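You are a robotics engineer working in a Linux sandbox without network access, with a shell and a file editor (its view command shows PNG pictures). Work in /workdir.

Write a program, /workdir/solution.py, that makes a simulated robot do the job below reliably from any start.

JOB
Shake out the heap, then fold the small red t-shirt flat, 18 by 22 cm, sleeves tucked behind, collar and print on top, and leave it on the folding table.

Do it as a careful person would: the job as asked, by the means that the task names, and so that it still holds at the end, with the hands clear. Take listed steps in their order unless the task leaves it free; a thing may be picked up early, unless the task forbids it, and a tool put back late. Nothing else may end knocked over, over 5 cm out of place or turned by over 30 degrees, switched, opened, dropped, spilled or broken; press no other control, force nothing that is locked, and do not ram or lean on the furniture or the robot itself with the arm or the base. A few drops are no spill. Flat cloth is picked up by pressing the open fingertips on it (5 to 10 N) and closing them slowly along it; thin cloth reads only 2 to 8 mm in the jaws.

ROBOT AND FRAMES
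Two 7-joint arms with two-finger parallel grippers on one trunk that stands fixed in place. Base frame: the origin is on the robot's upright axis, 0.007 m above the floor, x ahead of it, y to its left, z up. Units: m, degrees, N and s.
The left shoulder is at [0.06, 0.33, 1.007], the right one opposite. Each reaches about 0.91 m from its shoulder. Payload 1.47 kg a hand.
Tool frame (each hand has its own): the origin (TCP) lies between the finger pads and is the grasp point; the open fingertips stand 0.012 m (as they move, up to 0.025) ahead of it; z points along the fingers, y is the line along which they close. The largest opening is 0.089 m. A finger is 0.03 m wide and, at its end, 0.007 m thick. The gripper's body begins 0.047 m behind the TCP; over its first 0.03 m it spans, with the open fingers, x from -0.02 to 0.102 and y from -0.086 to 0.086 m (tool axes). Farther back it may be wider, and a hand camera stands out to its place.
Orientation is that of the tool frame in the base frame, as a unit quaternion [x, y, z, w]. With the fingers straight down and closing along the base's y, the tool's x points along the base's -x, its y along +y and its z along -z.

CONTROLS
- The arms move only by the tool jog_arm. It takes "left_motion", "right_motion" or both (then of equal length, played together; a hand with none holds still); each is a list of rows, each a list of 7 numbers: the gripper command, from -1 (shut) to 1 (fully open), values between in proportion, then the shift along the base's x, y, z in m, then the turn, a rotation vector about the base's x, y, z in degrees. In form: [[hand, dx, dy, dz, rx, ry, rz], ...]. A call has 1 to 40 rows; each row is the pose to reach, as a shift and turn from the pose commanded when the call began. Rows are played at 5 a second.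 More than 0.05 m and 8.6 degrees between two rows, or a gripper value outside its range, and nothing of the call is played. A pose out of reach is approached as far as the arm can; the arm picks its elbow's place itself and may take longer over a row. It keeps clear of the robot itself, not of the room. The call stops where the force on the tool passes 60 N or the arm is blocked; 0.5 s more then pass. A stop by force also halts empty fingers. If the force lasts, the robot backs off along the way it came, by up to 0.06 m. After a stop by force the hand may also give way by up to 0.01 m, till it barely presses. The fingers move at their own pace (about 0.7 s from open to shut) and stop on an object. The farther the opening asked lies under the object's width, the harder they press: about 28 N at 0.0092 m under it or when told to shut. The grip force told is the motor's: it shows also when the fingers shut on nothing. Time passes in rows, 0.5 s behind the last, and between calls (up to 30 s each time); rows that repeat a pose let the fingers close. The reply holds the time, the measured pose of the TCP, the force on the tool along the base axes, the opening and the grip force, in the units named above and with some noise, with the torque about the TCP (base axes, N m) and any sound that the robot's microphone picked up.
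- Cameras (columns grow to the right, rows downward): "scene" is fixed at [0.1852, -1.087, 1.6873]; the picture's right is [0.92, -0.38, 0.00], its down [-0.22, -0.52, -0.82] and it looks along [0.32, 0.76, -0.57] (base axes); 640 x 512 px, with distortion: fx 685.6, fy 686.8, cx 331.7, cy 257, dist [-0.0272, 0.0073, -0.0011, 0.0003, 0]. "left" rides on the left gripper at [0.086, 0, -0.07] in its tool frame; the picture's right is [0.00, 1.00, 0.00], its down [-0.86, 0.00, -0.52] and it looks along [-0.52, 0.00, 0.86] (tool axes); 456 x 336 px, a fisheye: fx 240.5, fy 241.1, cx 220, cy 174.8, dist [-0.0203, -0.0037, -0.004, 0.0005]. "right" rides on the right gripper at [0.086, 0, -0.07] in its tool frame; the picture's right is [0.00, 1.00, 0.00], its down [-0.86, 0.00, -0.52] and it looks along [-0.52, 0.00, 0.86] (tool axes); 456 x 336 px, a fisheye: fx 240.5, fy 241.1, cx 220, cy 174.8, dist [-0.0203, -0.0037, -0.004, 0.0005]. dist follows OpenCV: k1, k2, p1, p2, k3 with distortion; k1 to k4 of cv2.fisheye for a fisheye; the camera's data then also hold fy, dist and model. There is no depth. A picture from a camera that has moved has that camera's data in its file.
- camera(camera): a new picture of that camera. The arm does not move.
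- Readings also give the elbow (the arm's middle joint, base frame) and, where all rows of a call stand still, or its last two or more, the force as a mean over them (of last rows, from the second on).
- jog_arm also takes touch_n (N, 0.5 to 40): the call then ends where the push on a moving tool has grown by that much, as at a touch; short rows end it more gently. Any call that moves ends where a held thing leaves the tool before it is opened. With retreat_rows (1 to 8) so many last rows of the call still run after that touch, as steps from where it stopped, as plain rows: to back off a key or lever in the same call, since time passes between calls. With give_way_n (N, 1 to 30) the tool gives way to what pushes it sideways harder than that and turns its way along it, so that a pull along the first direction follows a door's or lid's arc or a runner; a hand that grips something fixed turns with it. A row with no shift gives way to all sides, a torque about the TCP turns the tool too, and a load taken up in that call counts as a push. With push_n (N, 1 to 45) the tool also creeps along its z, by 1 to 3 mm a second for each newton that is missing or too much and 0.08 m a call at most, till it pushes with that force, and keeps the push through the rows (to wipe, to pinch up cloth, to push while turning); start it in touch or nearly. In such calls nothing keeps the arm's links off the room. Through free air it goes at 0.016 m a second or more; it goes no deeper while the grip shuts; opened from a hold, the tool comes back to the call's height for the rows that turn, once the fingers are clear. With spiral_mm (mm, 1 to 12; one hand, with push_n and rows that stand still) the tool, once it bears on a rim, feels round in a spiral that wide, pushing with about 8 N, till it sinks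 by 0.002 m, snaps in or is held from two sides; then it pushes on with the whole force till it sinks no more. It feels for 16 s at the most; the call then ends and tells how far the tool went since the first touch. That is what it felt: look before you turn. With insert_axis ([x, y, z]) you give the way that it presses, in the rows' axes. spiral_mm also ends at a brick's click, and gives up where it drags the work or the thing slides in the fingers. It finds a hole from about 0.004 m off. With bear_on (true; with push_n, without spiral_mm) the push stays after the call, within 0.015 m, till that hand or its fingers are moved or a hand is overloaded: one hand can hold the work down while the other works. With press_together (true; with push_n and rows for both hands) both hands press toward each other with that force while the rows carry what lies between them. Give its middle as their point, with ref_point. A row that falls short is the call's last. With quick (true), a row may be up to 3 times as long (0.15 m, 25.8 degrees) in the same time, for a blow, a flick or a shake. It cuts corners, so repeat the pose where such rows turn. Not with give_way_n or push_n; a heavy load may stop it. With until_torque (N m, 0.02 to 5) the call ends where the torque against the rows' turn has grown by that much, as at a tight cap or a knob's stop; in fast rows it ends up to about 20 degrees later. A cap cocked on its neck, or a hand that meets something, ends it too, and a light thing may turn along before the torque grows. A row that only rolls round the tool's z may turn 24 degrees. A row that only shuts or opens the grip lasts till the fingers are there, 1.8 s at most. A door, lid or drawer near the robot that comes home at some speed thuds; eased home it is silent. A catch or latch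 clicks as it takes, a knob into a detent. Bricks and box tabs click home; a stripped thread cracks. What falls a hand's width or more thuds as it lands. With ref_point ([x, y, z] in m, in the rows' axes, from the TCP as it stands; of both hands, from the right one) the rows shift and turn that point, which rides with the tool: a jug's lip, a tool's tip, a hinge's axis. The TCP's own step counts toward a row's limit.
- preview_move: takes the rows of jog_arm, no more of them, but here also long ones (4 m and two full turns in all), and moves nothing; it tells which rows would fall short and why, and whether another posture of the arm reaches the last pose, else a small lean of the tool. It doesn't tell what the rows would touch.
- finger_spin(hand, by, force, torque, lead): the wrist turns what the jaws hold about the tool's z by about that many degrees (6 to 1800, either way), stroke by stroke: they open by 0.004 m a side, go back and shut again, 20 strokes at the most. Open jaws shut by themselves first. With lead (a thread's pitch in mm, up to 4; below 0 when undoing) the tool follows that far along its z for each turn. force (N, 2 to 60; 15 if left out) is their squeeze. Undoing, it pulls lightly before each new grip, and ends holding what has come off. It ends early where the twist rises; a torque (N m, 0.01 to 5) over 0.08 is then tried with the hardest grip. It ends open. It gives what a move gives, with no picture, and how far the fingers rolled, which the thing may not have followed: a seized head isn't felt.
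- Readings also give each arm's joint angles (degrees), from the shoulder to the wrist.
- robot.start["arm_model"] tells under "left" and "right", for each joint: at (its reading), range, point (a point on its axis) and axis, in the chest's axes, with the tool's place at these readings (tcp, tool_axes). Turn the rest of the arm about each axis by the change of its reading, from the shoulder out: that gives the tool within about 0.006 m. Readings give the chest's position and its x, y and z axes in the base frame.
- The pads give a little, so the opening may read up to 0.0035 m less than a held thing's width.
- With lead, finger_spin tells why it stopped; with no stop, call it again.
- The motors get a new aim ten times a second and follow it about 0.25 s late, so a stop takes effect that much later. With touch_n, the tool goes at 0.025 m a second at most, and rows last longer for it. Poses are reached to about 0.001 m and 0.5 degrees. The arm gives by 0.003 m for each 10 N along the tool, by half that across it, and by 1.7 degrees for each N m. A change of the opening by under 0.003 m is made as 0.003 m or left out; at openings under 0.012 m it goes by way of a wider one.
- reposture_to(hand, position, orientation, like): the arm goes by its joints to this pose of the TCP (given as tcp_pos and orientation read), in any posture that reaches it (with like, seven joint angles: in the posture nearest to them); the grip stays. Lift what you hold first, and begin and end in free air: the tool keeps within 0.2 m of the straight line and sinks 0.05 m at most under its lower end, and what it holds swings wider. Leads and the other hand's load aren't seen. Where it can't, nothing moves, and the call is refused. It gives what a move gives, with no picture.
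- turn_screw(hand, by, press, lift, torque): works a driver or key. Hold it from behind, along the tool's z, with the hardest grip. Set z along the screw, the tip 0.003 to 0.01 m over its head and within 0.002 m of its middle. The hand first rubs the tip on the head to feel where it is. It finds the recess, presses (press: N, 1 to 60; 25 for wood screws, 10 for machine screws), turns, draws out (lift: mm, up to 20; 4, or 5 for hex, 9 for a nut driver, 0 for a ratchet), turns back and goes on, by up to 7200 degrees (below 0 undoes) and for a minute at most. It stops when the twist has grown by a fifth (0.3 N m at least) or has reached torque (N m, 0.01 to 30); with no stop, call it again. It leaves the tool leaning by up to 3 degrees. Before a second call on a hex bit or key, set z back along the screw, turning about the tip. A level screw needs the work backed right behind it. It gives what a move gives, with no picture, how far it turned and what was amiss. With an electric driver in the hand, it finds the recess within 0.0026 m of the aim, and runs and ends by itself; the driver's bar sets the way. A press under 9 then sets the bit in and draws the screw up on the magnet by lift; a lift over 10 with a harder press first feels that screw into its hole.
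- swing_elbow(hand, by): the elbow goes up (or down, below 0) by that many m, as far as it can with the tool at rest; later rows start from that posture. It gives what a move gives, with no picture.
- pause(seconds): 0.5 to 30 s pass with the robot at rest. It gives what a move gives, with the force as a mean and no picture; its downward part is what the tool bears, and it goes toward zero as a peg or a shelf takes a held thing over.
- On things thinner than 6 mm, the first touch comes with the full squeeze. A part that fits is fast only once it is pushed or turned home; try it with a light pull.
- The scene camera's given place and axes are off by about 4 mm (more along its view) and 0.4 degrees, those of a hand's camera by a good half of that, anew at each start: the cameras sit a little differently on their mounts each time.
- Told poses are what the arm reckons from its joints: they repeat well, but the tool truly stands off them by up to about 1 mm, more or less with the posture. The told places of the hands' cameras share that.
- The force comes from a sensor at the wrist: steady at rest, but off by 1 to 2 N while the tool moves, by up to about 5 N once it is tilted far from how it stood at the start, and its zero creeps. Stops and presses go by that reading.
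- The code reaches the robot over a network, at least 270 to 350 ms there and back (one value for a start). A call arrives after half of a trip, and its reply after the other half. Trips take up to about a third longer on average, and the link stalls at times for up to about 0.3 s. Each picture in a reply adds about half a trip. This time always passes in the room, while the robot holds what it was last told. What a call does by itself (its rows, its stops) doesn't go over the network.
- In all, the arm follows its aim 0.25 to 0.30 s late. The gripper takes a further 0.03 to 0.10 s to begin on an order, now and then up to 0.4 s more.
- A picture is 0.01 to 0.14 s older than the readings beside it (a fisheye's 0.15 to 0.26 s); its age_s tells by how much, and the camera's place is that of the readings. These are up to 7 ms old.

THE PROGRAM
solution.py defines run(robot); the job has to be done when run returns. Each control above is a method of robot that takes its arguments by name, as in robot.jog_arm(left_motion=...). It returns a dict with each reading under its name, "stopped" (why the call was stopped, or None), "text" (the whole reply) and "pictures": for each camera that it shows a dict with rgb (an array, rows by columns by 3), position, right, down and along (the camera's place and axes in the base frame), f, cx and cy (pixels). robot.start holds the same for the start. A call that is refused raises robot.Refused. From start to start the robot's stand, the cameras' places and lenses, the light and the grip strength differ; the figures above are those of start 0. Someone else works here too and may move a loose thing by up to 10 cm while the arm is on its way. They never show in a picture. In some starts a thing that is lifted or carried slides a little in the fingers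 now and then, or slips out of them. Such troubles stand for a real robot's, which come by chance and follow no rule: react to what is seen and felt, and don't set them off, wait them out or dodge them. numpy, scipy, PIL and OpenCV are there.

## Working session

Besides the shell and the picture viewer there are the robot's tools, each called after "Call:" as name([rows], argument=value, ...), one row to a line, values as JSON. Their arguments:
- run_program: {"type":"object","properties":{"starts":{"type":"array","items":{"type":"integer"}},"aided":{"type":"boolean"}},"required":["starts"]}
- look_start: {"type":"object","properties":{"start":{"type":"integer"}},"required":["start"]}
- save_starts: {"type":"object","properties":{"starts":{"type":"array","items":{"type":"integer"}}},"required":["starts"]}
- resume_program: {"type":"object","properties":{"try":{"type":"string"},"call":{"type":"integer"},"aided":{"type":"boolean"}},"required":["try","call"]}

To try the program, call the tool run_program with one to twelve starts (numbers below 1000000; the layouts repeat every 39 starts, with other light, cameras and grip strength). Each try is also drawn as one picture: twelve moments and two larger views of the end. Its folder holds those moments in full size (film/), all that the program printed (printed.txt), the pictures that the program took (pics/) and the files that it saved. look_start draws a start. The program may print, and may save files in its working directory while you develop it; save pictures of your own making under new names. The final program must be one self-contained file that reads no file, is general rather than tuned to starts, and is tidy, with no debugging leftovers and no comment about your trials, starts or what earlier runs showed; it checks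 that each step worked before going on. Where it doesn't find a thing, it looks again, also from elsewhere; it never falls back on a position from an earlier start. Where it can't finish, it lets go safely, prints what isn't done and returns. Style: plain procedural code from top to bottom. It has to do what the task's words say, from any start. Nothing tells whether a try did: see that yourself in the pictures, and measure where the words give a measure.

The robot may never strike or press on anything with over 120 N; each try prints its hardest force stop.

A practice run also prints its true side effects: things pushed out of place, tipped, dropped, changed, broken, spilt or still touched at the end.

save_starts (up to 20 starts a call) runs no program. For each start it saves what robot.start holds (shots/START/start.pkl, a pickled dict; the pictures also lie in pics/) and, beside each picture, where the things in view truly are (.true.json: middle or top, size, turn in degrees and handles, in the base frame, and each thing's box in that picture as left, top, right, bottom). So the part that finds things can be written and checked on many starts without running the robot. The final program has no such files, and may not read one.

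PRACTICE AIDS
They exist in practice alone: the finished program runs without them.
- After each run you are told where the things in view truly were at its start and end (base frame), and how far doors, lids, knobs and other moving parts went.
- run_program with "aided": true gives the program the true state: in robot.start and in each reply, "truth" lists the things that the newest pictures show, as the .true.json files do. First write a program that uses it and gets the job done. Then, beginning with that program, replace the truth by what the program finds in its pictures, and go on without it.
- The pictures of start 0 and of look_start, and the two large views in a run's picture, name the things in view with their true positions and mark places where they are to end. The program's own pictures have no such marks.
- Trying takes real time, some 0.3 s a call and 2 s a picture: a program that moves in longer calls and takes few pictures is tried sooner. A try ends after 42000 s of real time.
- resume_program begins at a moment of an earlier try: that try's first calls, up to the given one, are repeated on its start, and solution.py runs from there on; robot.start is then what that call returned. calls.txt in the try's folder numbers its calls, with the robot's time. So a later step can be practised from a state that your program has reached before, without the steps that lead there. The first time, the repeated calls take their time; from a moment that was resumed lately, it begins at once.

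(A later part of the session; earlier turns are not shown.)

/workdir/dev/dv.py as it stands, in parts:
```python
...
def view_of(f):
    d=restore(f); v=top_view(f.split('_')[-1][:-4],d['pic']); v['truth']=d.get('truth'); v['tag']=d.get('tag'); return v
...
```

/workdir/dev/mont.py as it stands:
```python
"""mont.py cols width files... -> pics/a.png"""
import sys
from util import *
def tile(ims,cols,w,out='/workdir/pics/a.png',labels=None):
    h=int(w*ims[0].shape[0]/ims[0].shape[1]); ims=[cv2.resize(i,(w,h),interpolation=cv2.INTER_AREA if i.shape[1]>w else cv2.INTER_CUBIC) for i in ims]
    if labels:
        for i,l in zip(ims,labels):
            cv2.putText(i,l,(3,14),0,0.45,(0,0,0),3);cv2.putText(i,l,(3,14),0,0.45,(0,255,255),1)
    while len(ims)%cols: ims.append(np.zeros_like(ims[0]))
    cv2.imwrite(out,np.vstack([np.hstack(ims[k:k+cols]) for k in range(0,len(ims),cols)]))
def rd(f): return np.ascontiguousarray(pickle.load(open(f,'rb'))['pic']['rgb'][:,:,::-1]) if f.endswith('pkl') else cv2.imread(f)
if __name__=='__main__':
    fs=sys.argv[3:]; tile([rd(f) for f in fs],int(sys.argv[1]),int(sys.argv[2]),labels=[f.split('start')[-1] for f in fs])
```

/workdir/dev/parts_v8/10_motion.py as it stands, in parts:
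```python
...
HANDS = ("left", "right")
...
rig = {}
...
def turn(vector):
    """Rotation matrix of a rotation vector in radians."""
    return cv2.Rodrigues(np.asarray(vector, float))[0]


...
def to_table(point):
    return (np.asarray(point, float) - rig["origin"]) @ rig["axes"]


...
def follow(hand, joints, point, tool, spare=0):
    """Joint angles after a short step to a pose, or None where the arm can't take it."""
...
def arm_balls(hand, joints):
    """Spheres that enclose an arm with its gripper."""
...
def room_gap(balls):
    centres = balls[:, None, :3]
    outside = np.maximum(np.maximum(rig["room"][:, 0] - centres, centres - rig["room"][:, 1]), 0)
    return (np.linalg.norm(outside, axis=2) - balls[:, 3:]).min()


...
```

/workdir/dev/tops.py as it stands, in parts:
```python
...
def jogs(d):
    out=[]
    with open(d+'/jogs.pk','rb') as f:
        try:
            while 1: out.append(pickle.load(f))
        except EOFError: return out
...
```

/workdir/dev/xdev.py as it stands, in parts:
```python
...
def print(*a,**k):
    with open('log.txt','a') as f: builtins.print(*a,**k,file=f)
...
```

```bash
cd /workdir/dev; sed -n 70,125p ../runs/029_start43/log.txt | cut -c1-300; cat parts/10_motion.py
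```

```text
  reposture left [0.9, -31.3, 12.1, 124.6, 6.3, 86.2, -6.8] [ 12. -15.   4. 112.   1.  83.  -1.] 225.1
    -> [12.2, -15.1, 4.6, 112.1, 1.2, 83.1, -1.1] 228.0 None
   lie 1.206 True up -1.397 [-0.206, -0.1] 1.007 area 0.135
   pair 1.373 [-0.166, -0.254] [-0.177, 0.043] [[0.043, 0.152], [0.026, -0.142]] 
   shift [-0.004, 0.0] 0.014
242s/2308 pinch r[-0.179, 0.043, 0.028]w5.1
   shift [0.02, -0.033] 0
259s/2577 pinch l[-0.144, -0.288, 0.031]w3.6 r[0.026, -0.417, 0.106]w4.7
266s/2711 stretch l[-0.114, 0.091, 0.421]w3.6 r[-0.109, -0.211, 0.426]w4.4
270s/2769 stretch l[-0.114, 0.094, 0.422]w3.6 r[-0.108, -0.213, 0.426]w4.4
   laid 0.307 True True [0.24, 0.0] ([-0.125, -0.11] 0.000)
   stroke 0.043 0.043
280s/2894 let_go l[-0.178, 0.075, 0.161]w28.3 r[-0.179, -0.295, 0.163]w28.3
== s032 282s 0.93 0.026
   lie 0.835 True down 1.689 [-0.186, -0.077] 1.009 area 0.139
   marks 2 2 4 3 0 12 15 28 5 3 6 2 2 3 15 31
   edges (0.202 -0.194) ([0.008, -0.257] [-0.007, 0.222] [0.005, -0.156] [-0.004, 0.145])
   tracked 0.830 {hem:[-0.178, -0.077] angle:362.088 size:0.994}
   edges (0.198 -0.195) ([0.009, -0.254] [-0.008, 0.224] [0.006, -0.155] [-0.005, 0.146])
   carry {right:([0.118, 0.165] [0.009, -0.254] 0.005)} (45 25) True
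   shift [-0.006, 0.004] 0.032
293s/2940 pinch r[0.112, 0.172, 0.024]w0.0
   HINDERED lost hold of the cloth (left reach [-0.08, 0.024, 0.43])
== s034 299s 0.93 0.026
   tracked 0.837 {hem:[-0.178, -0.077] angle:362.292 size:0.995}
   edges (0.199 -0.197) ([0.01, -0.253] [-0.009, 0.223] [0.006, -0.155] [-0.006, 0.145])
   carry {right:([0.121, 0.165] [0.01, -0.253] 0.005)} (45 25) True
   shift [-0.006, 0.006] 0.035
309s/3006 pinch r[0.113, 0.174, 0.024]w0.0
   HINDERED lost hold of the cloth (left reach [-0.08, 0.024, 0.43])
== s036 316s 0.93 0.026
   tracked 0.839 {hem:[-0.178, -0.077] angle:362.429 size:0.994}
   edges (0.199 -0.197) ([0.011, -0.255] [-0.01, 0.227] [0.006, -0.15] [-0.006, 0.147])
   carry {right:([0.118, 0.167] [0.011, -0.255] 0.005)} (45 25) True
  STOPPED stopped in row 6 (right hand): the force on the tool passed its limit at 192 N (the readings are from after the stop); the commanded pose is now the measured one
319s/3030 pinch
   HINDERED was stopped trying to reach the shirt (left reach [-0.08, 0.024, 0.43])
== s037 322s 0.93 0.026
  reposture right [-13.1, 6.0, 16.9, 53.0, -4.4, 104.5, 6.0] [-23. -30.  -0. 125.  -0.  86.   0.] 322.0
    -> [-23.2, -30.7, -0.2, 124.9, -0.1, 85.6, 0.2] 325.1 None
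   tracked 0.833 {hem:[-0.178, -0.076] angle:362.076 size:0.994}
   edges (0.199 -0.194) ([0.009, -0.254] [-0.008, 0.223] [0.006, -0.158] [-0.005, 0.147])
   carry {right:([0.147, -0.265] [-0.008, 0.223] 0.005)} (45 25) True
   shift [-0.004, 0.002] 0.008
338s/3128 pinch r[0.144, -0.261, 0.028]w3.6
   stroke 0.036
344s/3212 let_go r[0.132, 0.009, 0.166]w28.3
== s039 347s 0.72 0.034
   tracked 0.848 {hem:[-0.173, -0.071] angle:361.433 size:0.971}
   edges (0.191 -0.084) ([0.006, -0.246] [0.004, -0.14] [-0.004, 0.142])
   carry {right:([0.125, 0.161] [0.006, -0.246] 0.005)} (45 25) True
   shift [-0.004, 0.004] 0.012
358s/3252 pinch r[0.121, 0.167, 0.026]w2.1
   stroke 0.040
364s/3327 let_go r[0.128, -0.12, 0.162]w27.9
== s041 367s 0.57 0.032
import itertools

import cv2
import numpy as np
from scipy import ndimage
from scipy.spatial import cKDTree
from scipy.spatial.transform import Rotation

HANDS = ("left", "right")
OTHER = {"left": "right", "right": "left"}
SIDE = {"left": 1.0, "right": -1.0}
UP = np.array([0.0, 0.0, 1.0])

# All work is planned in the table's frame: z up from its top, x toward the wall, y to the left.
FRONT, BACK, RIGHT, LEFT = -0.197, 0.40, -0.348, 0.64
FURNITURE = np.array([
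    [[FRONT, -1.5, -1.0], [1.0, 1.0, 0.0]],        # table and washer
    [[0.07, 0.205, 0.0], [1.0, 1.0, 0.35]],        # towel warmer
    [[0.025, 0.23, 0.13], [0.08, 0.26, 0.27]],     # its handle
    [[0.19, -1.5, 0.51], [1.0, 0.06, 1.0]],        # shelf with its load
    [[0.27, -1.5, 0.42], [1.0, 0.0, 0.52]],        # shelf brackets
    [[0.33, 0.06, 0.0], [1.0, 0.25, 0.25]],        # plug and cord
    [[0.40, -1.5, -1.0], [1.0, 1.0, 2.0]],         # back wall
    [[-2.0, 0.645, -1.0], [1.0, 1.0, 2.0]],        # side wall
    [[-0.72, 0.595, 0.05], [-0.15, 0.7, 0.44]],    # towel rail
])
WRIST_REACH = 0.632
HAND_CAMERA = np.array([0.086, 0.0, -0.07])
SHUT, WIDE = -1.0, 1.0
BRISK = {"step": 0.09, "swing": 20.0}
FASTEST = {"step": 0.149, "swing": 25.5}

rig = {}


# ---------------------------------------------------------------- geometry

def unit(v):
    v = np.asarray(v, float)
    return v / (np.linalg.norm(v, axis=-1, keepdims=True) + 1e-12)


def heading(degrees):
    return np.array([np.cos(np.radians(degrees)), np.sin(np.radians(degrees))])


def bearing(v):
    return np.degrees(np.arctan2(v[1], v[0]))


def wrap(degrees):
    return (degrees + 180) % 360 - 180


def across(v):
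    return np.array([-v[1], v[0]])


def at(xy, z):
    return np.array([xy[0], xy[1], z])


def turn(vector):
    """Rotation matrix of a rotation vector in radians."""
    return cv2.Rodrigues(np.asarray(vector, float))[0]


def turn_between(start, end):
    return cv2.Rodrigues(end @ start.T)[0].ravel()


def fingers_down(yaw, tilt=0.0):
    """Tool axes with the camera on the side `yaw` and the fingertips swung that way by `tilt`."""
    return turn(np.radians(yaw) * UP) @ turn([0, -np.radians(tilt), 0]) @ np.diag([1.0, -1.0, -1.0])


def to_table(point):
    return (np.asarray(point, float) - rig["origin"]) @ rig["axes"]


def set_frame(yaw, origin):
    """Fix the table's frame and express the arm model in it."""
    rig["yaw"], rig["axes"], rig["origin"] = yaw, turn(np.radians(yaw) * UP), np.asarray(origin, float)
    start = rig["start"]
    chest, chest_axes = np.array(start["chest position"]), np.array(start["chest axes"])
    spin = chest_axes @ rig["axes"]
    for hand in HANDS:
        model = start["arm_model"][hand]
        rig[hand] = {
            "at": np.array(model["at"]),
            "range": np.array(model["range"]),
            "point": to_table(chest + np.array(model["point"]) @ chest_axes),
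            "axis": unit(np.array(model["axis"]) @ spin),
            "tcp": to_table(chest + np.array(model["tcp"]) @ chest_axes),
            "tool": Rotation.from_matrix((np.array(model["tool_axes"]) @ spin).T).as_matrix(),
        }
    rig["room"] = FURNITURE.copy()
    rig["room"][-1, 0, 1] = max(FURNITURE[-1, 0, 1], shoulder("left")[1] + 0.149)  # the upright arm clears the rail


# ---------------------------------------------------------------- arm model

def shoulder(hand):
    return rig[hand]["point"][0]


def arm_pose(hand, joints):
    """TCP, tool axes, joint points and joint axes at these joint angles."""
    arm = rig[hand]
    spin, shift = np.eye(3), np.zeros(3)
    points, axes = np.empty((7, 3)), np.empty((7, 3))
    for i, angle in enumerate(np.radians(joints - arm["at"])):
        points[i], axes[i] = spin @ arm["point"][i] + shift, spin @ arm["axis"][i]
        spin = spin @ turn(arm["axis"][i] * angle)
        shift = points[i] - spin @ arm["point"][i]
    return spin @ arm["tcp"] + shift, spin @ arm["tool"], points, axes


def whirl(joints):
    """Grows as the shoulder nears the posture in which it would spin round."""
    return abs(joints[2]) - 1.2 * abs(joints[1])


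def follow(hand, joints, point, tool, spare=0):
    """Joint angles after a short step to a pose, or None where the arm can't take it."""
    low, high = rig[hand]["range"].T + np.array([[1], [-1]]) * (2 + 12 * spare)
    low[2], high[2], high[3], low[5] = (-70, 70, 148, 0) if spare else (-85, 85, 158, -10)
    low, high, before = np.minimum(low, joints - 0.5), np.maximum(high, joints + 0.5), joints
    joints = joints * np.resize([0.993, 1], 7)  # the controller lets the rolling joints relax
    for _ in range(14):
        tcp, now, points, axes = arm_pose(hand, joints)
        error = np.concatenate([point - tcp, 0.3 * turn_between(now, tool)])
        if error @ error < 0.001 ** 2:
            calm = whirl(joints) < max(55 - 10 * spare, whirl(before)) and np.abs(joints - before)[:4].max() < 45
            return joints if calm and np.all((joints > low) & (joints < high)) else None
        jacobian = np.vstack([np.cross(axes, tcp - points).T, 0.3 * axes.T])
        step = np.degrees(jacobian.T @ np.linalg.solve(jacobian @ jacobian.T + 1e-4 * np.eye(6), error))
        joints = joints + step * min(1, 7 / np.abs(step).max())
    return None


def gripper_balls(tcp, tool):
    """Spheres (x, y, z, radius) that enclose a gripper's body and its camera."""
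    body = np.array([[0, 0, -0.25, 0.05], [0, 0, -0.18, 0.05], [0, 0, -0.115, 0.055], [0, 0.05, -0.07, 0.032],
                     [0, -0.05, -0.07, 0.032], [0.095, 0, -0.08, 0.025]])
    return np.column_stack([tcp + body[:, :3] @ tool.T, body[:, 3]])


def arm_balls(hand, joints):
    """Spheres that enclose an arm with its gripper."""
    tcp, tool, points, axes = arm_pose(hand, joints)
    side, root, elbow, wrist = SIDE[hand], points[0], points[3], points[4]
    upper, fore = points[2] - root, side * axes[4]
    centres = [root - 0.11 * UP, root, root - 0.07 * side * axes[1], root + 0.4 * upper - 0.04 * side * axes[1],
               root + 0.7 * upper, elbow, elbow + 0.08 * side * axes[3], wrist + 0.27 * fore + 0.04 * side * axes[3],
               wrist + 0.18 * fore, wrist + 0.09 * fore, wrist, wrist - 0.06 * side * axes[5]]
    radii = [0.06, 0.06, 0.055, 0.07, 0.055, 0.055, 0.05, 0.065, 0.045, 0.055, 0.045, 0.045]
    return np.vstack([np.column_stack([centres, radii]), gripper_balls(tcp, tool)])


def room_gap(balls):
    centres = balls[:, None, :3]
    outside = np.maximum(np.maximum(rig["room"][:, 0] - centres, centres - rig["room"][:, 1]), 0)
    return (np.linalg.norm(outside, axis=2) - balls[:, 3:]).min()


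def arms_gap(one, two):
    return (np.linalg.norm(one[:, None, :3] - two[:, :3], axis=2) - one[:, 3:] - two[:, 3]).min()


def wrist_span(hand, point, tool):
    """How far from its shoulder the wrist has to be for this pose."""
    back = shoulder(hand) - point + 0.247 * tool[:, 2]
    along = back @ tool[:, 2]
    return np.hypot(along, np.sqrt(max(back @ back - along ** 2, 0)) - 0.076)


def leaned(hand, point, tool):
    """The tool axes, swung away from the shoulder just as far as it takes to reach the point."""
    axis = unit(np.cross(point - shoulder(hand), UP))
    for angle in np.radians(np.arange(0, 86, 1.5)):
        swung = turn(axis * angle) @ tool
        if wrist_span(hand, point, swung) <= WRIST_REACH:
            break
    return swung


def outward(hand, point):
    return bearing(point[:2] - shoulder(hand)[:2])


def relaxed(hand, point, yaw=None):
    """Tool axes for carrying cloth: fingers down, swung out when far from the shoulder and in when near."""
    tool = fingers_down(outward(hand, point) if yaw is None else yaw)
    lean = np.interp(wrist_span(hand, point, tool), [0.15, 0.3, 0.42, 0.9], [-30, 0, 0, 70])
    return turn(np.radians(lean) * unit(np.cross(point - shoulder(hand), UP))) @ tool


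# ---------------------------------------------------------------- motion

def grip_for(opening):
    return opening / 0.0445 - 1


def note(reply):
    rig["now"] = {**rig["now"], **reply}
    return reply


def tcp_of(hand):
    return to_table(rig["now"][hand + "_tcp_pos"])


def tool_of(hand):
    return rig["axes"].T @ Rotation.from_quat(rig["now"][hand + "_orientation"]).as_matrix()


def force_of(hand):
    return np.array(rig["now"][hand + "_wrist_force"]) @ rig["axes"]


def posture():
    """Both arms as they stand: the state from which a motion is planned."""
    return {hand: {"point": tcp_of(hand), "tool": tool_of(hand), "grip": rig["grip"][hand],
                   "joints": np.array(rig["now"][hand + "_joint angles"])} for hand in HANDS}


def plan(ways, begin=None, step=0.045, swing=8.0, margin=0.012):
    """Rows along waypoints (point, tool, grip[, least rows]) per hand; None if out of reach or too tight.

    From a state marked "spare", which the arms will only roughly have, wider margins are kept."""
    state = dict(begin or posture())
    spare = state.get("spare", 0)
    balls = {hand: arm_balls(hand, state[hand]["joints"]) for hand in HANDS}
    room = {hand: min(margin + 0.006 * spare, room_gap(balls[hand]) - 0.002) for hand in ways}
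    between = min(margin + 0.005 * spare, arms_gap(balls["left"], balls["right"]) - 0.002)
    rows = []
    for goals in zip(*ways.values()):
        before, legs, count = dict(state), {}, 1
        for hand, (point, tool, grip, *least) in zip(ways, goals):
            shift = np.zeros(3) if point is None else point - before[hand]["point"]
            tool = before[hand]["tool"] if tool is None else tool
            if point is not None:
                tool = leaned(hand, point, tool)
            spin = turn_between(before[hand]["tool"], tool)
            legs[hand] = shift, spin, 0.0 if grip is None else grip - before[hand]["grip"]
            count = max(count, np.linalg.norm(shift) / step, np.degrees(np.linalg.norm(spin)) / swing, *least)
        count = int(np.ceil(count))
        for share in np.arange(1, count + 1) / count:
            for hand, (shift, spin, squeeze) in legs.items():
                point, tool = before[hand]["point"] + share * shift, turn(share * spin) @ before[hand]["tool"]
                joints = follow(hand, state[hand]["joints"], point, tool, spare)
                if joints is None:
                    rig["why"] = hand, "reach", point
                    return None
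                balls[hand] = arm_balls(hand, joints)
                if room_gap(balls[hand]) < room[hand]:
                    rig["why"] = hand, "room", point
                    return None
                state[hand] = {"point": point, "tool": tool, "joints": joints,
                               "grip": before[hand]["grip"] + share * squeeze}
            if arms_gap(balls["left"], balls["right"]) < between:
                rig["why"] = "arms", point
                return None
            rows.append({**state, "moving": tuple(ways)})
    return rows


def play(rows, **options):
    """Send planned rows, forty a call; the last reply tells whether they were stopped."""
    hands = [hand for hand in HANDS if any(hand in row["moving"] for row in rows)]
    origin = posture()
    for done in range(0, len(rows), 40):
        batch = rows[done:done + 40]
        motions = {hand + "_motion": [
            [float(np.clip(row[hand]["grip"], SHUT, WIDE)),
             *(rig["axes"] @ (row[hand]["point"] - origin[hand]["point"])).tolist(),
             *np.degrees(rig["axes"] @ turn_between(origin[hand]["tool"], row[hand]["tool"])).tolist()]
            for row in batch] for hand in hands}
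        reply = note(rig["robot"].jog_arm(**motions, **options))
        origin = batch[-1]
        for hand in hands:
            rig["grip"][hand] = origin[hand]["grip"]
        if reply["stopped"]:
            break
    return reply


def together(*steps):
    """Waypoints per hand from steps that give one waypoint for each hand."""
    return {hand: [step[hand] for step in steps] for hand in steps[0]}


def chain(stages, begin=None, **pace):
    """Rows of several plans played one after the other; None if one of them fails."""
    rows = []
    for ways in stages:
        more = plan(ways, rows[-1] if rows else begin, **pace)
        if more is None:
            return None
        rows += more
    return rows


def route(goals, begin=None, detours=0):
    """Brisk rows that take empty hands to their goals, at once or by turns: straight, over an arch or by a detour."""
    begin = begin or posture()
    for attempt in range(2 + detours):
        ways = {hand: [goal] for hand, goal in goals.items()}
        for hand in goals if attempt else ():
            middle = at((begin[hand]["point"] + goals[hand][0]) / 2, 0.34)
            if middle[0] > -0.15:
                middle[1] = min(middle[1], 0.0)
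            if attempt > 1:
                middle = begin[hand]["point"] + rig["luck"].uniform([-0.25, -0.25, -0.05], [0.1, 0.2, 0.2])
            for either in (OTHER[hand], hand):
                away = middle[:2] - shoulder(either)[:2]
                middle = at(middle[:2] + unit(away) * max(0.0, 0.3 - np.linalg.norm(away)), max(middle[2], 0.14))
            ways[hand].insert(0, (middle, relaxed(hand, middle), None))
        singly = [{hand: way} for hand, way in ways.items()]
        for stages in [[ways], singly, singly[::-1]][:2 * len(ways) - 1]:
            rows = chain(stages, begin, **BRISK)
            if rows:
                return rows
    return None


def first(options):
    return next(filter(None, options), None)


def plain_posture(hand, point, tool):
    """Joint angles that reach a pose with the arm's rolling joints at ease; None if there are none."""
    joints = np.array([0, 0, 0, 90, 0, 90, 0.0])
    joints[0] = wrap(outward(hand, point) - outward(hand, arm_pose(hand, joints)[0])) * rig[hand]["axis"][0, 2]
    tcp, axes = arm_pose(hand, joints)[:2]
    for share in (0.25, 0.5, 0.75, 1):
        if joints is not None:
            joints = follow(hand, joints, tcp + share * (point - tcp), turn(share * turn_between(axes, tool)) @ axes)
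    return joints


def clear_by_joints(hand, goal):
    """Whether the arm keeps off the room and the other arm while its joints turn evenly to these angles."""
    state = posture()
    other = arm_balls(OTHER[hand], state[OTHER[hand]]["joints"])
    gaps = [min(room_gap(balls), arms_gap(balls, other))
            for balls in (arm_balls(hand, joints) for joints in np.linspace(state[hand]["joints"], goal, 20))]
    return min(gaps) > min(0.02, gaps[0] - 0.002)


def unwind(hand, point, tool):
    """Go to a pose by the joints, ending in or near the arm's plain posture; tells whether that could be done."""
    plain, joints = plain_posture(hand, point, tool), posture()[hand]["joints"]
    for share in () if plain is None else (0, 0.3, 0.5):
        goal = follow(hand, plain + share * (joints - plain), point, tool)
        if goal is not None and clear_by_joints(hand, goal):
            pose = {"position": (rig["axes"] @ point + rig["origin"]).tolist(),
                    "orientation": Rotation.from_matrix(rig["axes"] @ tool).as_quat().tolist()}
            try:
                return not note(rig["robot"].reposture_to(hand=hand, like=goal.tolist(), **pose))["stopped"]
            except rig["robot"].Refused:
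                break
    return False
```

```bash
cd /workdir/dev; cat parts/30_handling.py
```

```text
# ---------------------------------------------------------------- looking and pinching

SAFELY_ON = np.array([FRONT, RIGHT]) + 0.016


class Hindered(Exception):
    """A step could not be carried out; the shirt has to be looked at again."""


class Spoilt(Hindered):
    """The fold came out wrong; the shirt has to be shaken out again."""


def perform(rows, what, **options):
    if not rows:
        raise Hindered("found no safe way to " + what)
    if play(rows, **options)["stopped"] and "touch_n" not in options:
        raise Hindered("was stopped trying to " + what)


def parking_poses(hand):
    toward = outward(hand, np.array([0.0, -0.1]))
    for aside, radius in itertools.product((30, 15, 0, -15), (0.32, 0.4)):
        point = at(shoulder(hand)[:2] + radius * heading(toward + SIDE[hand] * aside), 0.24)
        yield point, fingers_down(outward(hand, point)), WIDE


def lookout_poses(hand, nearest, y):
    """Poses from which the hand's camera sees the table from x = `nearest` on, past its own fingers."""
    for x, z in itertools.product(np.arange(0.0, -0.3, -0.04), (0.66, 0.62, 0.56)):
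        tool = fingers_down(0, 39 - np.degrees(np.arctan2(x - nearest, z)))
        point = np.array([x, y, z]) - tool @ HAND_CAMERA
        if wrist_span(hand, point, tool) < WRIST_REACH - 0.005:
            yield point, tool, WIDE


def picture_by(camera):
    return rig["robot"].camera(camera=camera)["pictures"][camera]


def photograph(camera):
    return top_view(camera, picture_by(camera))


def view_from(nearest, y):
    """Raise the near hand over the table and take its picture. The far arm parks, unless it holds the shirt."""
    near, far = rig["near"], rig["far"]
    poses = {} if holds(far) else {far: list(parking_poses(far))}
    poses[near] = list(lookout_poses(near, nearest, y))
    rows = first(route(dict(zip(poses, some))) for some in itertools.product(*[each[:6] for each in poses.values()]))
    if rows:
        perform(rows + rows[-1:], "look at the table", quick=True)
    for hand, options in () if rows else poses.items():
        single = first(route({hand: pose}, detours=10) for pose in options)
        if single:
            perform(single + single[-1:], "look at the table", quick=True)
        elif not any(unwind(hand, point, tool) for point, tool, _ in options) and hand == near:
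            raise Hindered("found no safe way to look at the table")
    view = photograph(near)
    for hand in poses:
        if abs(rig["now"][hand + "_joint angles"][2]) > (12 if rig["setbacks"] or hand == far else 28):
            any(unwind(hand, point, tool) for point, tool, _ in parking_poses(hand))
    return view


def look(y):
    """The table from above with the shirt marked; a second picture fills in what the first one misses."""
    view = view_from(FRONT - 0.03, np.clip(y + (0, 0, 0.15, -0.1)[rig["setbacks"] % 4], -0.17, 0.1))
    shirt = shirt_cells(view)
    cut = morph(shirt, cv2.MORPH_DILATE, 0.004) & ~view["seen"] & ~UNDER_WARMER
    if holds(rig["far"]):
        cut &= np.linalg.norm(MAP - tcp_of(rig["far"])[:2], axis=-1) > 0.2
    if cut.sum() > 30:
        x, y = MAP[cut].mean(0)
        other = view_from(FRONT + (0.1 if x > 0.1 else -0.1), np.clip(y, -0.15, 0.12))
        view["tone"] = np.where(view["seen"][..., None], view["tone"], other["tone"])
        view["seen"] |= other["seen"]
        shirt = shirt_cells(view)
    if area_of(shirt) < 0.008:
        raise Hindered("could not find the shirt on the table")
    return {**view, "shirt": shirt}


def turn_camera_out(hand):
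    """Roll the wrist to the middle of its range, which brings the camera to the far side of the hand."""
    joints = posture()[hand]["joints"]
    halfway = turn(-0.45 * np.radians(joints[6]) * arm_pose(hand, joints)[3][6]) @ tool_of(hand)
    ways = ([((point + tcp_of(hand)) / 2 + 0.04 * UP, halfway, None), (point + 0.08 * UP, tool, None)]
            for point, tool, _ in parking_poses(hand))
    perform(first(plan({hand: way}, margin=0.03, **BRISK) for way in ways), "turn the hand", quick=True)


def feel_table(pictures):
    """Touch a bare place of the table with the near hand; gives the top's height in the base frame."""
    hand, cloth = rig["near"], np.any([cloth_cells(top_view(*picture)) for picture in pictures.items()], axis=0)
    places = sorted(itertools.product((0.0, 0.1), (-0.26, -0.15, 0.0)),
                    key=lambda place: (np.linalg.norm(MAP[cloth] - place, axis=1) < 0.15).sum())
    rows = first(route({hand: (at(place, 0.06), fingers_down(outward(hand, np.array(place))), grip_for(0.03))})
                 for place in places)
    perform(rows, "reach the table", quick=True)
    rows = plan({hand: [(at(tcp_of(hand), -0.005), None, None)]}, step=0.004, margin=-1)
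    if not rows or not play(rows, touch_n=4)["stopped"]:
        raise Hindered("did not feel the table where it was seen")
    height = rig["origin"][2] + tcp_of(hand)[2] - pinch_height(tool_of(hand)) + 0.0003 * force_of(hand)[2]
    log("felt", height - ORG[2], force_of(hand))
    let_go([hand])
    return height


def find_table():
    """Fix the table's frame: roughly from the first pictures, then its height by touch and its edges from above."""
    robot, pictures = rig["robot"], rig["start"]["pictures"]
    for _ in range(3):
        found = locate_table(list(pictures.values()), np.arange(0.76, 0.95, 0.01), TABLE_EDGES)
        if found:
            break
        back_and_up = [[WIDE, -0.02, 0, 0.04, 0, 0, 0]] * 2
        note(robot.jog_arm(left_motion=back_and_up, right_motion=back_and_up))
        pictures = {camera: picture_by(camera) for camera in pictures}
    else:
        raise Hindered("could not find the shirt and the table")
    set_frame(*found)
    rig["near"], rig["far"] = sorted(HANDS, key=lambda hand: np.linalg.norm(shoulder(hand)[:2] - [0, -0.05]))
    for hand in (rig["far"], rig["near"]):
        turn_camera_out(hand)
    height = feel_table(pictures)
    set_frame(rig["yaw"], at(rig["origin"], height))
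    above = view_from(FRONT - 0.06, -0.07)["picture"]
    found = locate_table([above], np.array([height]), TABLE_EDGES[:2])
    if found and np.linalg.norm(found[1] - rig["origin"]) < 0.04:
        set_frame(*found)


def pinch_height(tool):
    """Height of the TCP at which the shut fingertips touch the table."""
    return -0.0245 * tool[2, 2] + 0.015 * abs(tool[2, 0])


def pinch_tools(hand, spot):
    """(cost, tool axes) of the ways to set both fingertips on the table at a spot, best first."""
    options, point = [], at(spot["point"], 0.04)
    best_tilt = spot.get("tilt", 0) + 15 * (rig["setbacks"] % 3)
    for aside, tilt in itertools.product(range(0, 360, 15), (0, 15, 30, 42, 52, 60, -20, -35)):
        yaw, askew = spot["closing"] + 90 + aside, abs(wrap(2 * aside)) / 2
        twist = abs(wrap(yaw - outward(hand, spot["point"])))
        tool = fingers_down(yaw, tilt)
        if twist > 130 or not 0.17 < wrist_span(hand, point, tool) < WRIST_REACH - 0.01:
            continue
        balls = gripper_balls(point, tool)
        forearm = balls[0] + np.outer([0.08, 0.16], [*-heading(outward(hand, balls[0])), 0.3, 0.1])
        if room_gap(np.vstack([balls, forearm])) > 0.02:
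            options.append((0.22 * askew + 0.7 * abs(abs(tilt) - best_tilt) + 0.003 * twist ** 2, tool))
    return sorted(options, key=lambda option: option[0])


def descent(spots, tools, begin, margin):
    return plan({hand: [(at(spot["point"], 0.085), tools[hand], grip_for(spot["opening"]), 2),
                        (at(spot["point"], pinch_height(tools[hand]) + 0.016), tools[hand], None, 2)]
                 for hand, spot in spots.items()}, begin, margin=margin, **BRISK)


def pinch_postures(hand, spot):
    """(cost, the arm's state, its spheres) of the ways in which an arm can stand at a spot."""
    options, point = [], at(spot["point"], 0.035)
    for cost, tool in pinch_tools(hand, spot):
        joints = plain_posture(hand, point, tool)
        if joints is not None and room_gap(arm_balls(hand, joints)) > 0.01:
            options.append((cost, {"point": point, "tool": tool, "joints": joints, "grip": SHUT},
                            arm_balls(hand, joints)))
    return options


def approach(spots, goes_on, begin=None, tries=25):
    """Rows that bring each hand's camera over its spot, and the tool axes to pinch with.

    `goes_on` plans, from the arms' state at the pinch, what is to follow; that has to be possible too."""
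    begin, failed = {**(begin or posture()), "spare": 1}, np.empty((0, len(spots), 3, 3))
    choices = itertools.product(*[pinch_postures(hand, spot) for hand, spot in spots.items()])
    for choice in sorted(choices, key=lambda choice: sum(option[0] for option in choice)):
        _, arms, balls = zip(*choice)
        tools = {hand: arm["tool"] for hand, arm in zip(spots, arms)}
        much_the_same = np.any(np.linalg.norm(failed - list(tools.values()), axis=(2, 3)).max(1) < 0.6)
        if much_the_same or len(balls) == 2 and arms_gap(*balls) < 0.018:
            continue
        rows = goes_on({**begin, **dict(zip(spots, arms))}) and first(
            route({hand: (at(spots[hand]["point"] - share * (tool @ HAND_CAMERA)[:2], 0.125), tool, WIDE)
                   for hand, tool in tools.items()}, begin, detours) for share, detours in ((0.8, 0), (0.0, 2)))
        down = rows and descent(spots, tools, rows[-1], 0.012)
        if down and goes_on(down[-1]):
            return rows, tools
        failed = np.append(failed, [list(tools.values())], axis=0)
        if len(failed) >= tries:
            break
    return None


def holds(hand):
    return rig["grip"][hand] == SHUT and rig["now"][hand + "_gripper_width"] > 0.0008


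def check_hold(hands):
    if not all(holds(hand) for hand in hands):
        raise Hindered("lost hold of the cloth")


def come_down(view, spots, way):
    """Check the spots from close above and lower the fingertips to them."""
    if not way:
        raise Hindered("found no safe way to reach the shirt")
    rows, tools = way
    perform(rows + 2 * rows[-1:], "reach the shirt", quick=True)
    tolerance = (0.3 if area_of(view["shirt"]) < 0.06 else 0.15) + 0.08 * rig["setbacks"]
    for hand, spot in spots.items():
        close = photograph(hand)
        shift, wrong = tip_shift(close, spot["point"]) if holds(rig["near"]) else local_shift(view, close, spot["point"])
        if wrong > tolerance:
            raise Hindered("found the shirt moved")
        log("shift", shift, wrong)
        spot["point"] = np.maximum(spot["point"] + shift, SAFELY_ON)
    perform(descent(spots, tools, posture(), 0.002), "come down on the shirt", quick=True)


def pinch(view, spots, way):
    """Press the open fingertips on the spots and close them slowly along the cloth."""
    come_down(view, spots, way)
    closing = {hand: [(None, None, None, 5), (tcp_of(hand) + 0.001 * UP, None, SHUT, 5), (None, None, SHUT)]
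               for hand in spots}
    perform(plan(closing, margin=-1), "pinch the cloth", push_n=8, insert_axis=[0, 0, -1])
    check_hold(spots)


def leaving_ways(hand, stroke):
    """Ways to open the fingers a little, stroke the freed edge flat and draw them up, best first."""
    point, tool, opened = tcp_of(hand), tool_of(hand), max(rig["grip"][hand], grip_for(0.028))
    homeward, ways = -at(heading(outward(hand, point)), 0), []
    styles = [(1, 0), (1, 15), (1, 30), (0.6, 20), (0.6, -10)] * bool(np.any(stroke)) + [(0, 0)]
    for (share, swing), (back, rise) in itertools.product(styles, ((0, 0.11), (0.06, 0.09), (-0.04, 0.05))):
        swung = turn(np.radians(-swing) * at(across(unit(stroke)), 0)) @ tool
        over = point + share * at(stroke, 0.01) + 0.02 * (tool - swung)[:, 2]
        ways.append([(point + 0.001 * UP, None, opened, 2), (over, swung, None, 2),
                     (over + back * homeward + rise * UP, None, None)])
    return ways


def leaving_rows(hands, strokes=None):
    """Rows that release the cloth; `strokes` tells for each hand which way its edge has to fall."""
    ways = {hand: leaving_ways(hand, strokes[hand] if strokes else np.zeros(2)) for hand in hands}
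    picks, state = sorted(itertools.product(*[range(len(some)) for some in ways.values()]), key=sum), posture()
    rows = first(plan({hand: ways[hand][i] for hand, i in zip(hands, pick)}, margin=0.0) for pick in picks)
    if strokes: log("stroke", *[np.linalg.norm((rows[-3][hand]["point"] - tcp_of(hand))[:2]) for hand in hands if rows])
    return rows or [{"moving": hands, **{hand: {**state[hand], "point": tcp_of(hand) + rise * UP, "grip": grip_for(0.03)}
                                         for hand in hands}} for rise in (0, 0, 0.02, 0.04)]


def let_go(hands, strokes=None):
    perform(leaving_rows(hands, strokes), "let go")
```

```bash
cd /workdir/dev; cat tops.py | head -50; cat xdev.py; cat xexp.py; cat e20.py; cat mk.py; ls ../runs/029_start43 | head -80; sed -n 1,12p ../runs/029_start43/log.txt
```

```text
"""tops.py cols width run... : top views of runs with the pinch places"""
from dv import *
def jogs(d):
    out=[]
    with open(d+'/jogs.pk','rb') as f:
        try:
            while 1: out.append(pickle.load(f))
        except EOFError: return out
if __name__=='__main__':
  ims=[];lab=[]
  for r in sys.argv[3:]:
    d=r if '/' in r else '../runs/'+r; J=jogs(d); fs=sorted(glob.glob(d+'/s*_top_*')); T=[pickle.load(open(f,'rb'))['r']['t'] for f in fs]+[1e9]
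    for k,f in enumerate(fs):
        if k and T[k]-T[k-1]<7: continue
        v=view_of(f); im=draw(v,None); nxt=[t for t in T if t>T[k]+7][0]
        for a,kw,b in J:
            if 'push_n' in kw and T[k]<b['t']<nxt:
                for h in HANDS:
                    if h+'_motion' in kw:
                        p=to_table(b[h+'_tcp_pos']); y=(rig['axes'].T@Rotation.from_quat(b[h+'_orientation']).as_matrix())[:,1]*0.02
                        cv2.line(im,px(p-y),px(p+y),(0,200,0),2); cv2.putText(im,f"{h[0]}{b[h+'_gripper_width']*1000:.1f}",px(p+[0.025,0.02,0]),0,0.45,(255,0,0),1)
        ims.append(crop(im)); lab.append(r.split('start')[-1]+f.split('/')[-1][:4]+f" {T[k]:.0f}s")
  tile(ims,int(sys.argv[1]),int(sys.argv[2]),labels=lab)

# ================= development harness
import pickle, time, builtins
def print(*a,**k):
    with open('log.txt','a') as f: builtins.print(*a,**k,file=f)
def short(v):
    if isinstance(v,np.ndarray): return str(v.round(3).tolist()) if v.size<=4 else '.'
    if isinstance(v,(float,np.floating)): return f'{v:.3f}'
    if isinstance(v,dict): return '{'+' '.join(f'{k}:{short(x)}' for k,x in v.items())+'}'
    if isinstance(v,(list,tuple)): return '('+' '.join(map(short,v))+')' if len(v)<6 else '.'
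    return str(v)[:40]
def log(*a): print('  ',*map(short,a))
def status(tag=''):
    r=rig['now']
    print(f"{r['t']:.0f}s/{time.time()-rig['w']:.0f}",tag,*[f"{h[0]}{short(tcp_of(h))}w{r[h+'_gripper_width']*1000:.1f}" for h in HANDS if rig['grip'][h]<0])
def traced(*names):
    for n in names:
        def w(*a,_f=globals()[n],_n=n,**k):
            try: return _f(*a,**k)
            finally: status(_n)
        globals()[n]=w
class Spy:
    def __init__(s,r): s.r=r; s.start=r.start; s.Refused=r.Refused
    def __getattr__(s,n): return getattr(s.r,n)
    def jog_arm(s,**k):
        t=rig['now']['t']; r=s.r.jog_arm(**k); keep=lambda d:{a:b for a,b in d.items() if a.startswith(('left_','right_')) or a in('t','stopped')}
        with open('jogs.pk','ab') as f: pickle.dump((keep(rig['now']),k,keep(r)),f)
        if r['stopped'] and 'as was asked' not in r['stopped']: print('  STOPPED',r['stopped'])
        for l in r['text'].split('\n'):
            if l and not l.startswith(('t:','left_','right_','chest','left joints','right joints','stops so','hardest','stopped in')): print('  >',l)
        return r
    def reposture_to(s,**k):
        print('  reposture',k['hand'],rig['now'][k['hand']+'_joint angles'],np.round(k['like']),rig['now']['t']); r=s.r.reposture_to(**k); print('    ->',r[k['hand']+'_joint angles'],r['t'],r['stopped']); return r
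    def camera(s,camera):
        r=s.r.camera(camera=camera); rig['n']+=1
        if 'axes' not in rig: return r
        t=[t for t in r.get('truth',[]) if 'shirt' in t['name']]
        rig['truth']={k:(to_table(v) if k in('centre','corners','own_corners','neck') else v) for k,v in t[0].items()} if t else None
        tag='scene' if camera=='scene' else 'top' if tcp_of(camera)[2]>0.35 else 'near'
        pickle.dump(dict(pic=r['pictures'][camera],R=rig['axes'],o=rig['origin'],truth=rig['truth'],tag=tag,memo=rig.get('memo'),start={k:rig['start'][k] for k in('arm_model','chest position','chest axes')},r={k:v for k,v in rig['now'].items() if k not in('pictures','text','arm_model')}),open(f"s{rig['n']:03d}_{tag}_{camera}.pkl",'wb'))
        if tag=='top': print(f"== s{rig['n']:03d} {rig['now']['t']:.0f}s",rig['truth'] and rig['truth']['lies_open'],rig['truth'] and round(rig['truth'].get('top_z',0)-rig['origin'][2],3))
        return r
class Cap(Exception): pass
_step,_find,_run=next_step,find_table,run
def next_step(attempt):
    rig['memo']=dict(attempt)
    if rig['now']['t']>(CAP2 if attempt['lie'] else CAP1) or time.time()-rig['w']>WALL+(400 if attempt['lie'] else 0): look(-0.07); raise Cap()
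    return _step(attempt)
def find_table():
    if 'flat' in dir(rig['robot'].r):
        set_frame(YAW,ORG); rig["near"], rig["far"] = sorted(HANDS, key=lambda hand: np.linalg.norm(shoulder(hand)[:2] - [0, -0.05]))
        for h in(rig['far'],rig['near']): turn_camera_out(h)
        feel_table(rig['start']['pictures'])
    else: _find()
    log('frame',NO,rig['yaw']-YAW,(rig['origin']-ORG)@rig['axes'])
def run(robot):
    global YAW,ORG,NO
    NO=min(DEV,key=lambda i:np.linalg.norm(np.array(DEV[i][2])-robot.start.get('left_tcp_pos',0)))
    YAW,ORG,_=DEV[NO]; rig.update(n=0,w=time.time(),why=None); variant()
    try: _run(Spy(robot))
    except Cap: print('CAP')
    except Exception:
        import traceback; print(traceback.format_exc()[-900:])
traced('pinch','stretch','let_go')

def close_look(c,dy=0.0,z=0.30):
    near=rig['near']
    def poses():
        for dx,yaw in itertools.product((0,-0.04,0.04),(0,-30,30)):
            tool=fingers_down(yaw,39-np.degrees(np.arctan2(0.15+dx,z)))
            yield at(c+[dx,dy],z)-tool@HAND_CAMERA,tool,WIDE
    rows=first(route({near:p}) for p in poses()); perform(rows and rows+2*rows[-1:],'look closely',quick=True)
    v=photograph(near); t=rig['truth']; print(f"  close s{rig['n']:03d} {rig['now']['t']:.0f}s",t and round(t.get('top_z',0)-rig['origin'][2],3)); return {**v,'shirt':shirt_cells(v)}
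CAP1,CAP2,WALL=1500,1700,8000
def variant(): pass
_flaw=flaw_of
def flaw_of(view,lie,slack):
    photograph('scene'); f=_flaw(view,lie,0); print('done' if not f else 'Not',f)
    try: close_look(MAP[view['shirt']].mean(0))
    except Hindered as e: log('exp',*str(e).split(),rig['why'])
    return f or ('again' if time.time()-rig['w']<5500 else None)
import sys
from util import *
D={}
for i in range(39):
    R,o=true_frame(i); D[i]=(np.degrees(np.arctan2(R[1,0],R[0,0])).item(),o.tolist(),load(i)['left_tcp_pos'])
src=''.join(open(f).read() for f in sorted(glob.glob('parts/[1-8]*.py')))
open('/workdir/solution.py','w').write(src+open('xdev.py').read()+open('xexp.py').read()+f"\nDEV={D!r}\n"+open(sys.argv[1]).read())
calls.txt
film
film.png
jogs.pk
log.txt
pics
printed.txt
s001_top_right.pkl
s002_top_right.pkl
s003_near_right.pkl
s004_top_right.pkl
s005_near_left.pkl
s006_near_right.pkl
s007_scene_scene.pkl
s008_near_left.pkl
s009_near_right.pkl
s010_top_right.pkl
s011_top_right.pkl
s012_near_right.pkl
s013_top_right.pkl
s014_near_left.pkl
s015_near_right.pkl
s016_scene_scene.pkl
s017_near_left.pkl
s018_near_right.pkl
s019_top_right.pkl
s020_near_right.pkl
s021_scene_scene.pkl
s022_near_left.pkl
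s023_near_right.pkl
s024_top_right.pkl
s025_near_left.pkl
s026_near_right.pkl
s027_scene_scene.pkl
s028_top_right.pkl
s029_near_right.pkl
s030_near_left.pkl
s031_scene_scene.pkl
s032_top_right.pkl
s033_near_right.pkl
s034_top_right.pkl
s035_near_right.pkl
s036_top_right.pkl
s037_top_right.pkl
s038_near_right.pkl
s039_top_right.pkl
s040_near_right.pkl
s041_top_right.pkl
s042_near_right.pkl
s043_top_right.pkl
s044_near_right.pkl
s045_top_right.pkl
s046_near_left.pkl
s047_near_right.pkl
s048_top_right.pkl
s049_near_left.pkl
s050_near_right.pkl
s051_top_right.pkl
s052_near_left.pkl
s053_near_right.pkl
s054_top_right.pkl
s055_top_right.pkl
s056_scene_scene.pkl
s057_near_right.pkl
solution.py
   felt 0.001 [-0.078, -0.306, 0.7]
15s/12 let_go r[0.0, -0.26, 0.131]w30.0
== s001 18s 0.22 0.087
   frame 4 -0.314 [0.003, -0.003, 0.001]
== s002 20s 0.22 0.087
   lie 0.189 False down -11.828 [-0.345, 0.188] 1.001 area 0.031
   single 5.376 [-0.0, 0.102] True
   shift [-0.004, -0.002] 0.028
35s/165 pinch r[-0.002, 0.099, 0.03]w7.6
   stroke 0.040
46s/315 let_go r[-0.069, 0.22, 0.166]w28.3
== s004 49s 0.42 0.032
```

```bash
cd /workdir/dev; cat dv.py | head -60; cat > t80.py <<'E'
from tops import *
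np.set_printoptions(precision=3,suppress=True,linewidth=200)
d='../runs/029_start43'
view_of(d+'/s036_top_right.pkl')
for a,kw,b in jogs(d):
    if 283<b['t']<323:
        print('---',a['t'],b['t'],{k:v for k,v in kw.items() if 'motion' not in k},b['stopped'])
        for h in HANDS:
            if h+'_motion' in kw:
                p=to_table(a[h+'_tcp_pos']); print(h,p,a[h+'_joint angles'],'->',to_table(b[h+'_tcp_pos']),b[h+'_joint angles'],np.array(b[h+'_wrist_force'])@rig['axes'], b[h+'_gripper_width'])
                if b['stopped']:
                    j=np.array(a[h+'_joint angles']); T=Rotation.from_quat(a[h+'_orientation']).as_matrix()
                    for r in kw[h+'_motion']:
                        pt=to_table(np.array(a[h+'_tcp_pos'])+r[1:4]); tool=rig['axes'].T@turn(np.radians(r[4:]))@T
                        j=follow(h,j,pt,tool); B=arm_balls(h,j)
                        print(pt,tool[:,2],tool[:,0],j.round(0),round(room_gap(B),3))
                    T=rig['axes'].T@Rotation.from_quat(b[h+'_orientation']).as_matrix(); print(T[:,2],T[:,0])
E
python3 t80.py; cat ../runs/029_start43/printed.txt | tail -20
```

```text
"""dev helpers that load the solution's parts"""
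import sys,re
from util import *
import util
from mont import tile
for f in sorted(glob.glob('/workdir/dev/parts/*.py')): exec(compile(open(f).read(),f,'exec'))
def log(*a): pass
def restore(f):
    d=pickle.load(open(f,'rb'))
    st=d.get('start') or load(int(re.search(r'_start(\d+)',f).group(1))%39)
    rig.update(start=st,now=d['r'],grip={h:1 for h in HANDS}); set_frame(np.degrees(np.arctan2(d['R'][1,0],d['R'][0,0])),d['o'])
    return d
def view_of(f):
    d=restore(f); v=top_view(f.split('_')[-1][:-4],d['pic']); v['truth']=d.get('truth'); v['tag']=d.get('tag'); return v
def px(p): return int(round((MAP_Y[-1]-p[1])/CELL)),int(round((MAP_X[-1]-p[0])/CELL))
def draw(v,mask=None,truth=True):
    im=np.clip(np.exp(v['tone'])*215,0,255)[...,::-1]; im=255*(im/255)**0.8; im[~v['seen']]*=0.5
    im=np.ascontiguousarray(im[::-1,::-1].astype(np.uint8))
    if mask is not None: cv2.drawContours(im,cv2.findContours(np.ascontiguousarray(mask[::-1,::-1]).astype(np.uint8),0,1)[0],-1,(0,255,0),1)
    if truth and v.get('truth'):
        for k,p in enumerate([*v['truth']['own_corners'],v['truth']['neck']]): cv2.circle(im,px(p),4,[(255,255,0),(255,255,0),(0,255,255),(0,255,255),(255,0,255)][k],-1 if p[2]>0.004 else 1)
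    return im
def crop(im): return im[40:335,170:540]
if __name__=='__main__':
    ims=[];fs=sys.argv[3:]
    for f in fs:
        v=view_of(f); ims.append(crop(draw(v,shirt_cells(v))))
    tile(ims,int(sys.argv[1]),int(sys.argv[2]),labels=[f.split('start')[-1][:-4] for f in fs])
--- 281.7 286.4 {'quick': True} None
right [-0.096 -0.07   0.464] [22.9, -3.9, -5.7, 68.1, -8.0, 96.3, 19.2] -> [0.125 0.176 0.124] [6.9, 37.1, 19.5, 84.8, 68.3, 24.5, -96.2] [-0.785 -1.563 -1.   ] 0.0887
--- 286.4 288.7 {'quick': True} None
right [0.125 0.176 0.124] [6.9, 37.1, 19.5, 84.8, 68.3, 24.5, -96.2] -> [0.112 0.17  0.042] [2.5, 43.4, 25.9, 87.8, 80.5, 19.7, -114.7] [0.  0.  0.2] 0.0348
--- 288.7 293.0 {'push_n': 8, 'insert_axis': [0, 0, -1]} None
right [0.112 0.17  0.042] [2.5, 43.4, 25.9, 87.8, 80.5, 19.7, -114.7] -> [0.112 0.172 0.024] [2.1, 45.7, 26.9, 87.0, 82.5, 19.2, -118.4] [-2.446  0.517  7.5  ] 0.0
--- 293.0 296.9 {} None
right [0.112 0.172 0.024] [2.1, 45.7, 26.9, 87.0, 82.5, 19.2, -118.4] -> [0.113 0.17  0.127] [5.0, 34.5, 21.6, 88.6, 69.7, 23.5, -97.8] [-0.514  0.162  0.   ] 0.0276
--- 296.9 299.2 {'quick': True} None
left [-0.276  0.38   0.24 ] [1.7, -31.4, 11.5, 124.7, 6.0, 86.1, -6.6] -> [-0.275  0.38   0.24 ] [1.7, -31.2, 11.5, 124.5, 6.0, 86.1, -6.6] [-0.262 -0.521  0.4  ] 0.0887
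right [0.113 0.17  0.127] [5.0, 34.5, 21.6, 88.6, 69.7, 23.5, -97.8] -> [-0.097 -0.068  0.465] [11.5, -4.0, 4.9, 68.2, -6.9, 96.1, 18.8] [-0.299 -0.023 -0.3  ] 0.0887
--- 299.2 302.4 {'quick': True} None
right [-0.097 -0.068  0.465] [11.5, -4.0, 4.9, 68.2, -6.9, 96.1, 18.8] -> [0.128 0.176 0.125] [2.7, 38.7, 25.5, 84.3, 63.5, 22.6, -94.0] [-0.094 -1.411 -0.6  ] 0.0887
--- 302.4 304.9 {'quick': True} None
right [0.128 0.176 0.125] [2.7, 38.7, 25.5, 84.3, 63.5, 22.6, -94.0] -> [0.114 0.172 0.041] [-1.6, 45.6, 32.2, 87.4, 73.1, 16.8, -111.3] [-0.184 -0.214 -0.1  ] 0.0348
--- 304.9 308.8 {'push_n': 8, 'insert_axis': [0, 0, -1]} None
right [0.114 0.172 0.041] [-1.6, 45.6, 32.2, 87.4, 73.1, 16.8, -111.3] -> [0.113 0.174 0.024] [-2.5, 48.2, 34.1, 86.8, 75.3, 15.9, -115.8] [-3.827  0.213  7.1  ] 0.0
--- 308.8 312.8 {} None
right [0.113 0.174 0.024] [-2.5, 48.2, 34.1, 86.8, 75.3, 15.9, -115.8] -> [0.114 0.171 0.127] [0.5, 36.1, 27.9, 88.3, 64.6, 21.4, -95.7] [-0.721  0.246 -0.2  ] 0.0279
--- 312.8 316.0 {'quick': True} None
left [-0.275  0.38   0.24 ] [1.7, -31.2, 11.5, 124.5, 6.0, 86.1, -6.6] -> [-0.276  0.38   0.24 ] [1.7, -31.3, 11.4, 124.5, 6.0, 86.2, -6.6] [0.192 0.115 0.4  ] 0.0887
right [0.114 0.171 0.127] [0.5, 36.1, 27.9, 88.3, 64.6, 21.4, -95.7] -> [-0.129  0.081  0.462] [36.4, 3.6, 2.9, 60.9, -17.0, 96.9, 38.6] [ 0.137 -0.491 -0.2  ] 0.0887
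--- 316.0 318.9 {'quick': True} stopped in row 6 (right hand): the force on the tool passed its limit at 192 N (the readings are from after the stop); the commanded pose is now the measured one
right [-0.129  0.081  0.462] [36.4, 3.6, 2.9, 60.9, -17.0, 96.9, 38.6] -> [0.102 0.184 0.143] [-8.7, 38.1, 41.2, 89.7, 48.1, 19.6, -84.9] [-1.605 -1.324 -3.1  ] 0.0887
[-0.079  0.101  0.395] [ 0.498  0.157 -0.853] [0.84  0.156 0.519] [ 33.  -4.  -0.  87. -11.  67.  28.] 0.195
[-0.028  0.12   0.327] [ 0.538  0.322 -0.779] [0.73  0.283 0.622] [ 32.  -2.  -4. 102.  -2.  42.  11.] 0.123
[0.023 0.14  0.26 ] [ 0.535  0.485 -0.692] [0.586 0.377 0.717] [ 30.   6.  -4. 106.  22.  24. -22.] 0.058
[0.074 0.16  0.192] [ 0.488  0.637 -0.597] [0.416 0.431 0.8  ] [ 18.  20.   9.  98.  55.  19. -66.] 0.03
[0.125 0.179 0.125] [ 0.401  0.768 -0.5  ] [0.231 0.443 0.866] [  8.  37.  19.  84.  69.  25. -96.] 0.021
[0.125 0.179 0.125] [ 0.401  0.768 -0.5  ] [0.231 0.443 0.866] [  8.  37.  19.  84.  68.  25. -96.] 0.02
[0.125 0.179 0.125] [ 0.401  0.768 -0.5  ] [0.231 0.443 0.866] [  8.  37.  19.  84.  68.  25. -96.] 0.02
[ 0.357  0.784 -0.508] [0.23  0.454 0.861]
--- 318.9 322.0 {'quick': True} None
left [-0.276  0.38   0.238] [1.7, -31.2, 11.4, 124.7, 6.0, 86.1, -6.6] -> [-0.276  0.38   0.242] [1.7, -31.3, 11.4, 124.3, 6.0, 86.4, -6.6] [0.199 0.015 0.2  ] 0.0887
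right [0.102 0.184 0.143] [-8.7, 38.1, 41.2, 89.7, 48.1, 19.6, -84.9] -> [-0.061 -0.166  0.471] [-13.1, 6.0, 16.9, 53.0, -4.4, 104.5, 6.0] [ 0.   0.  -0.2] 0.0887
```

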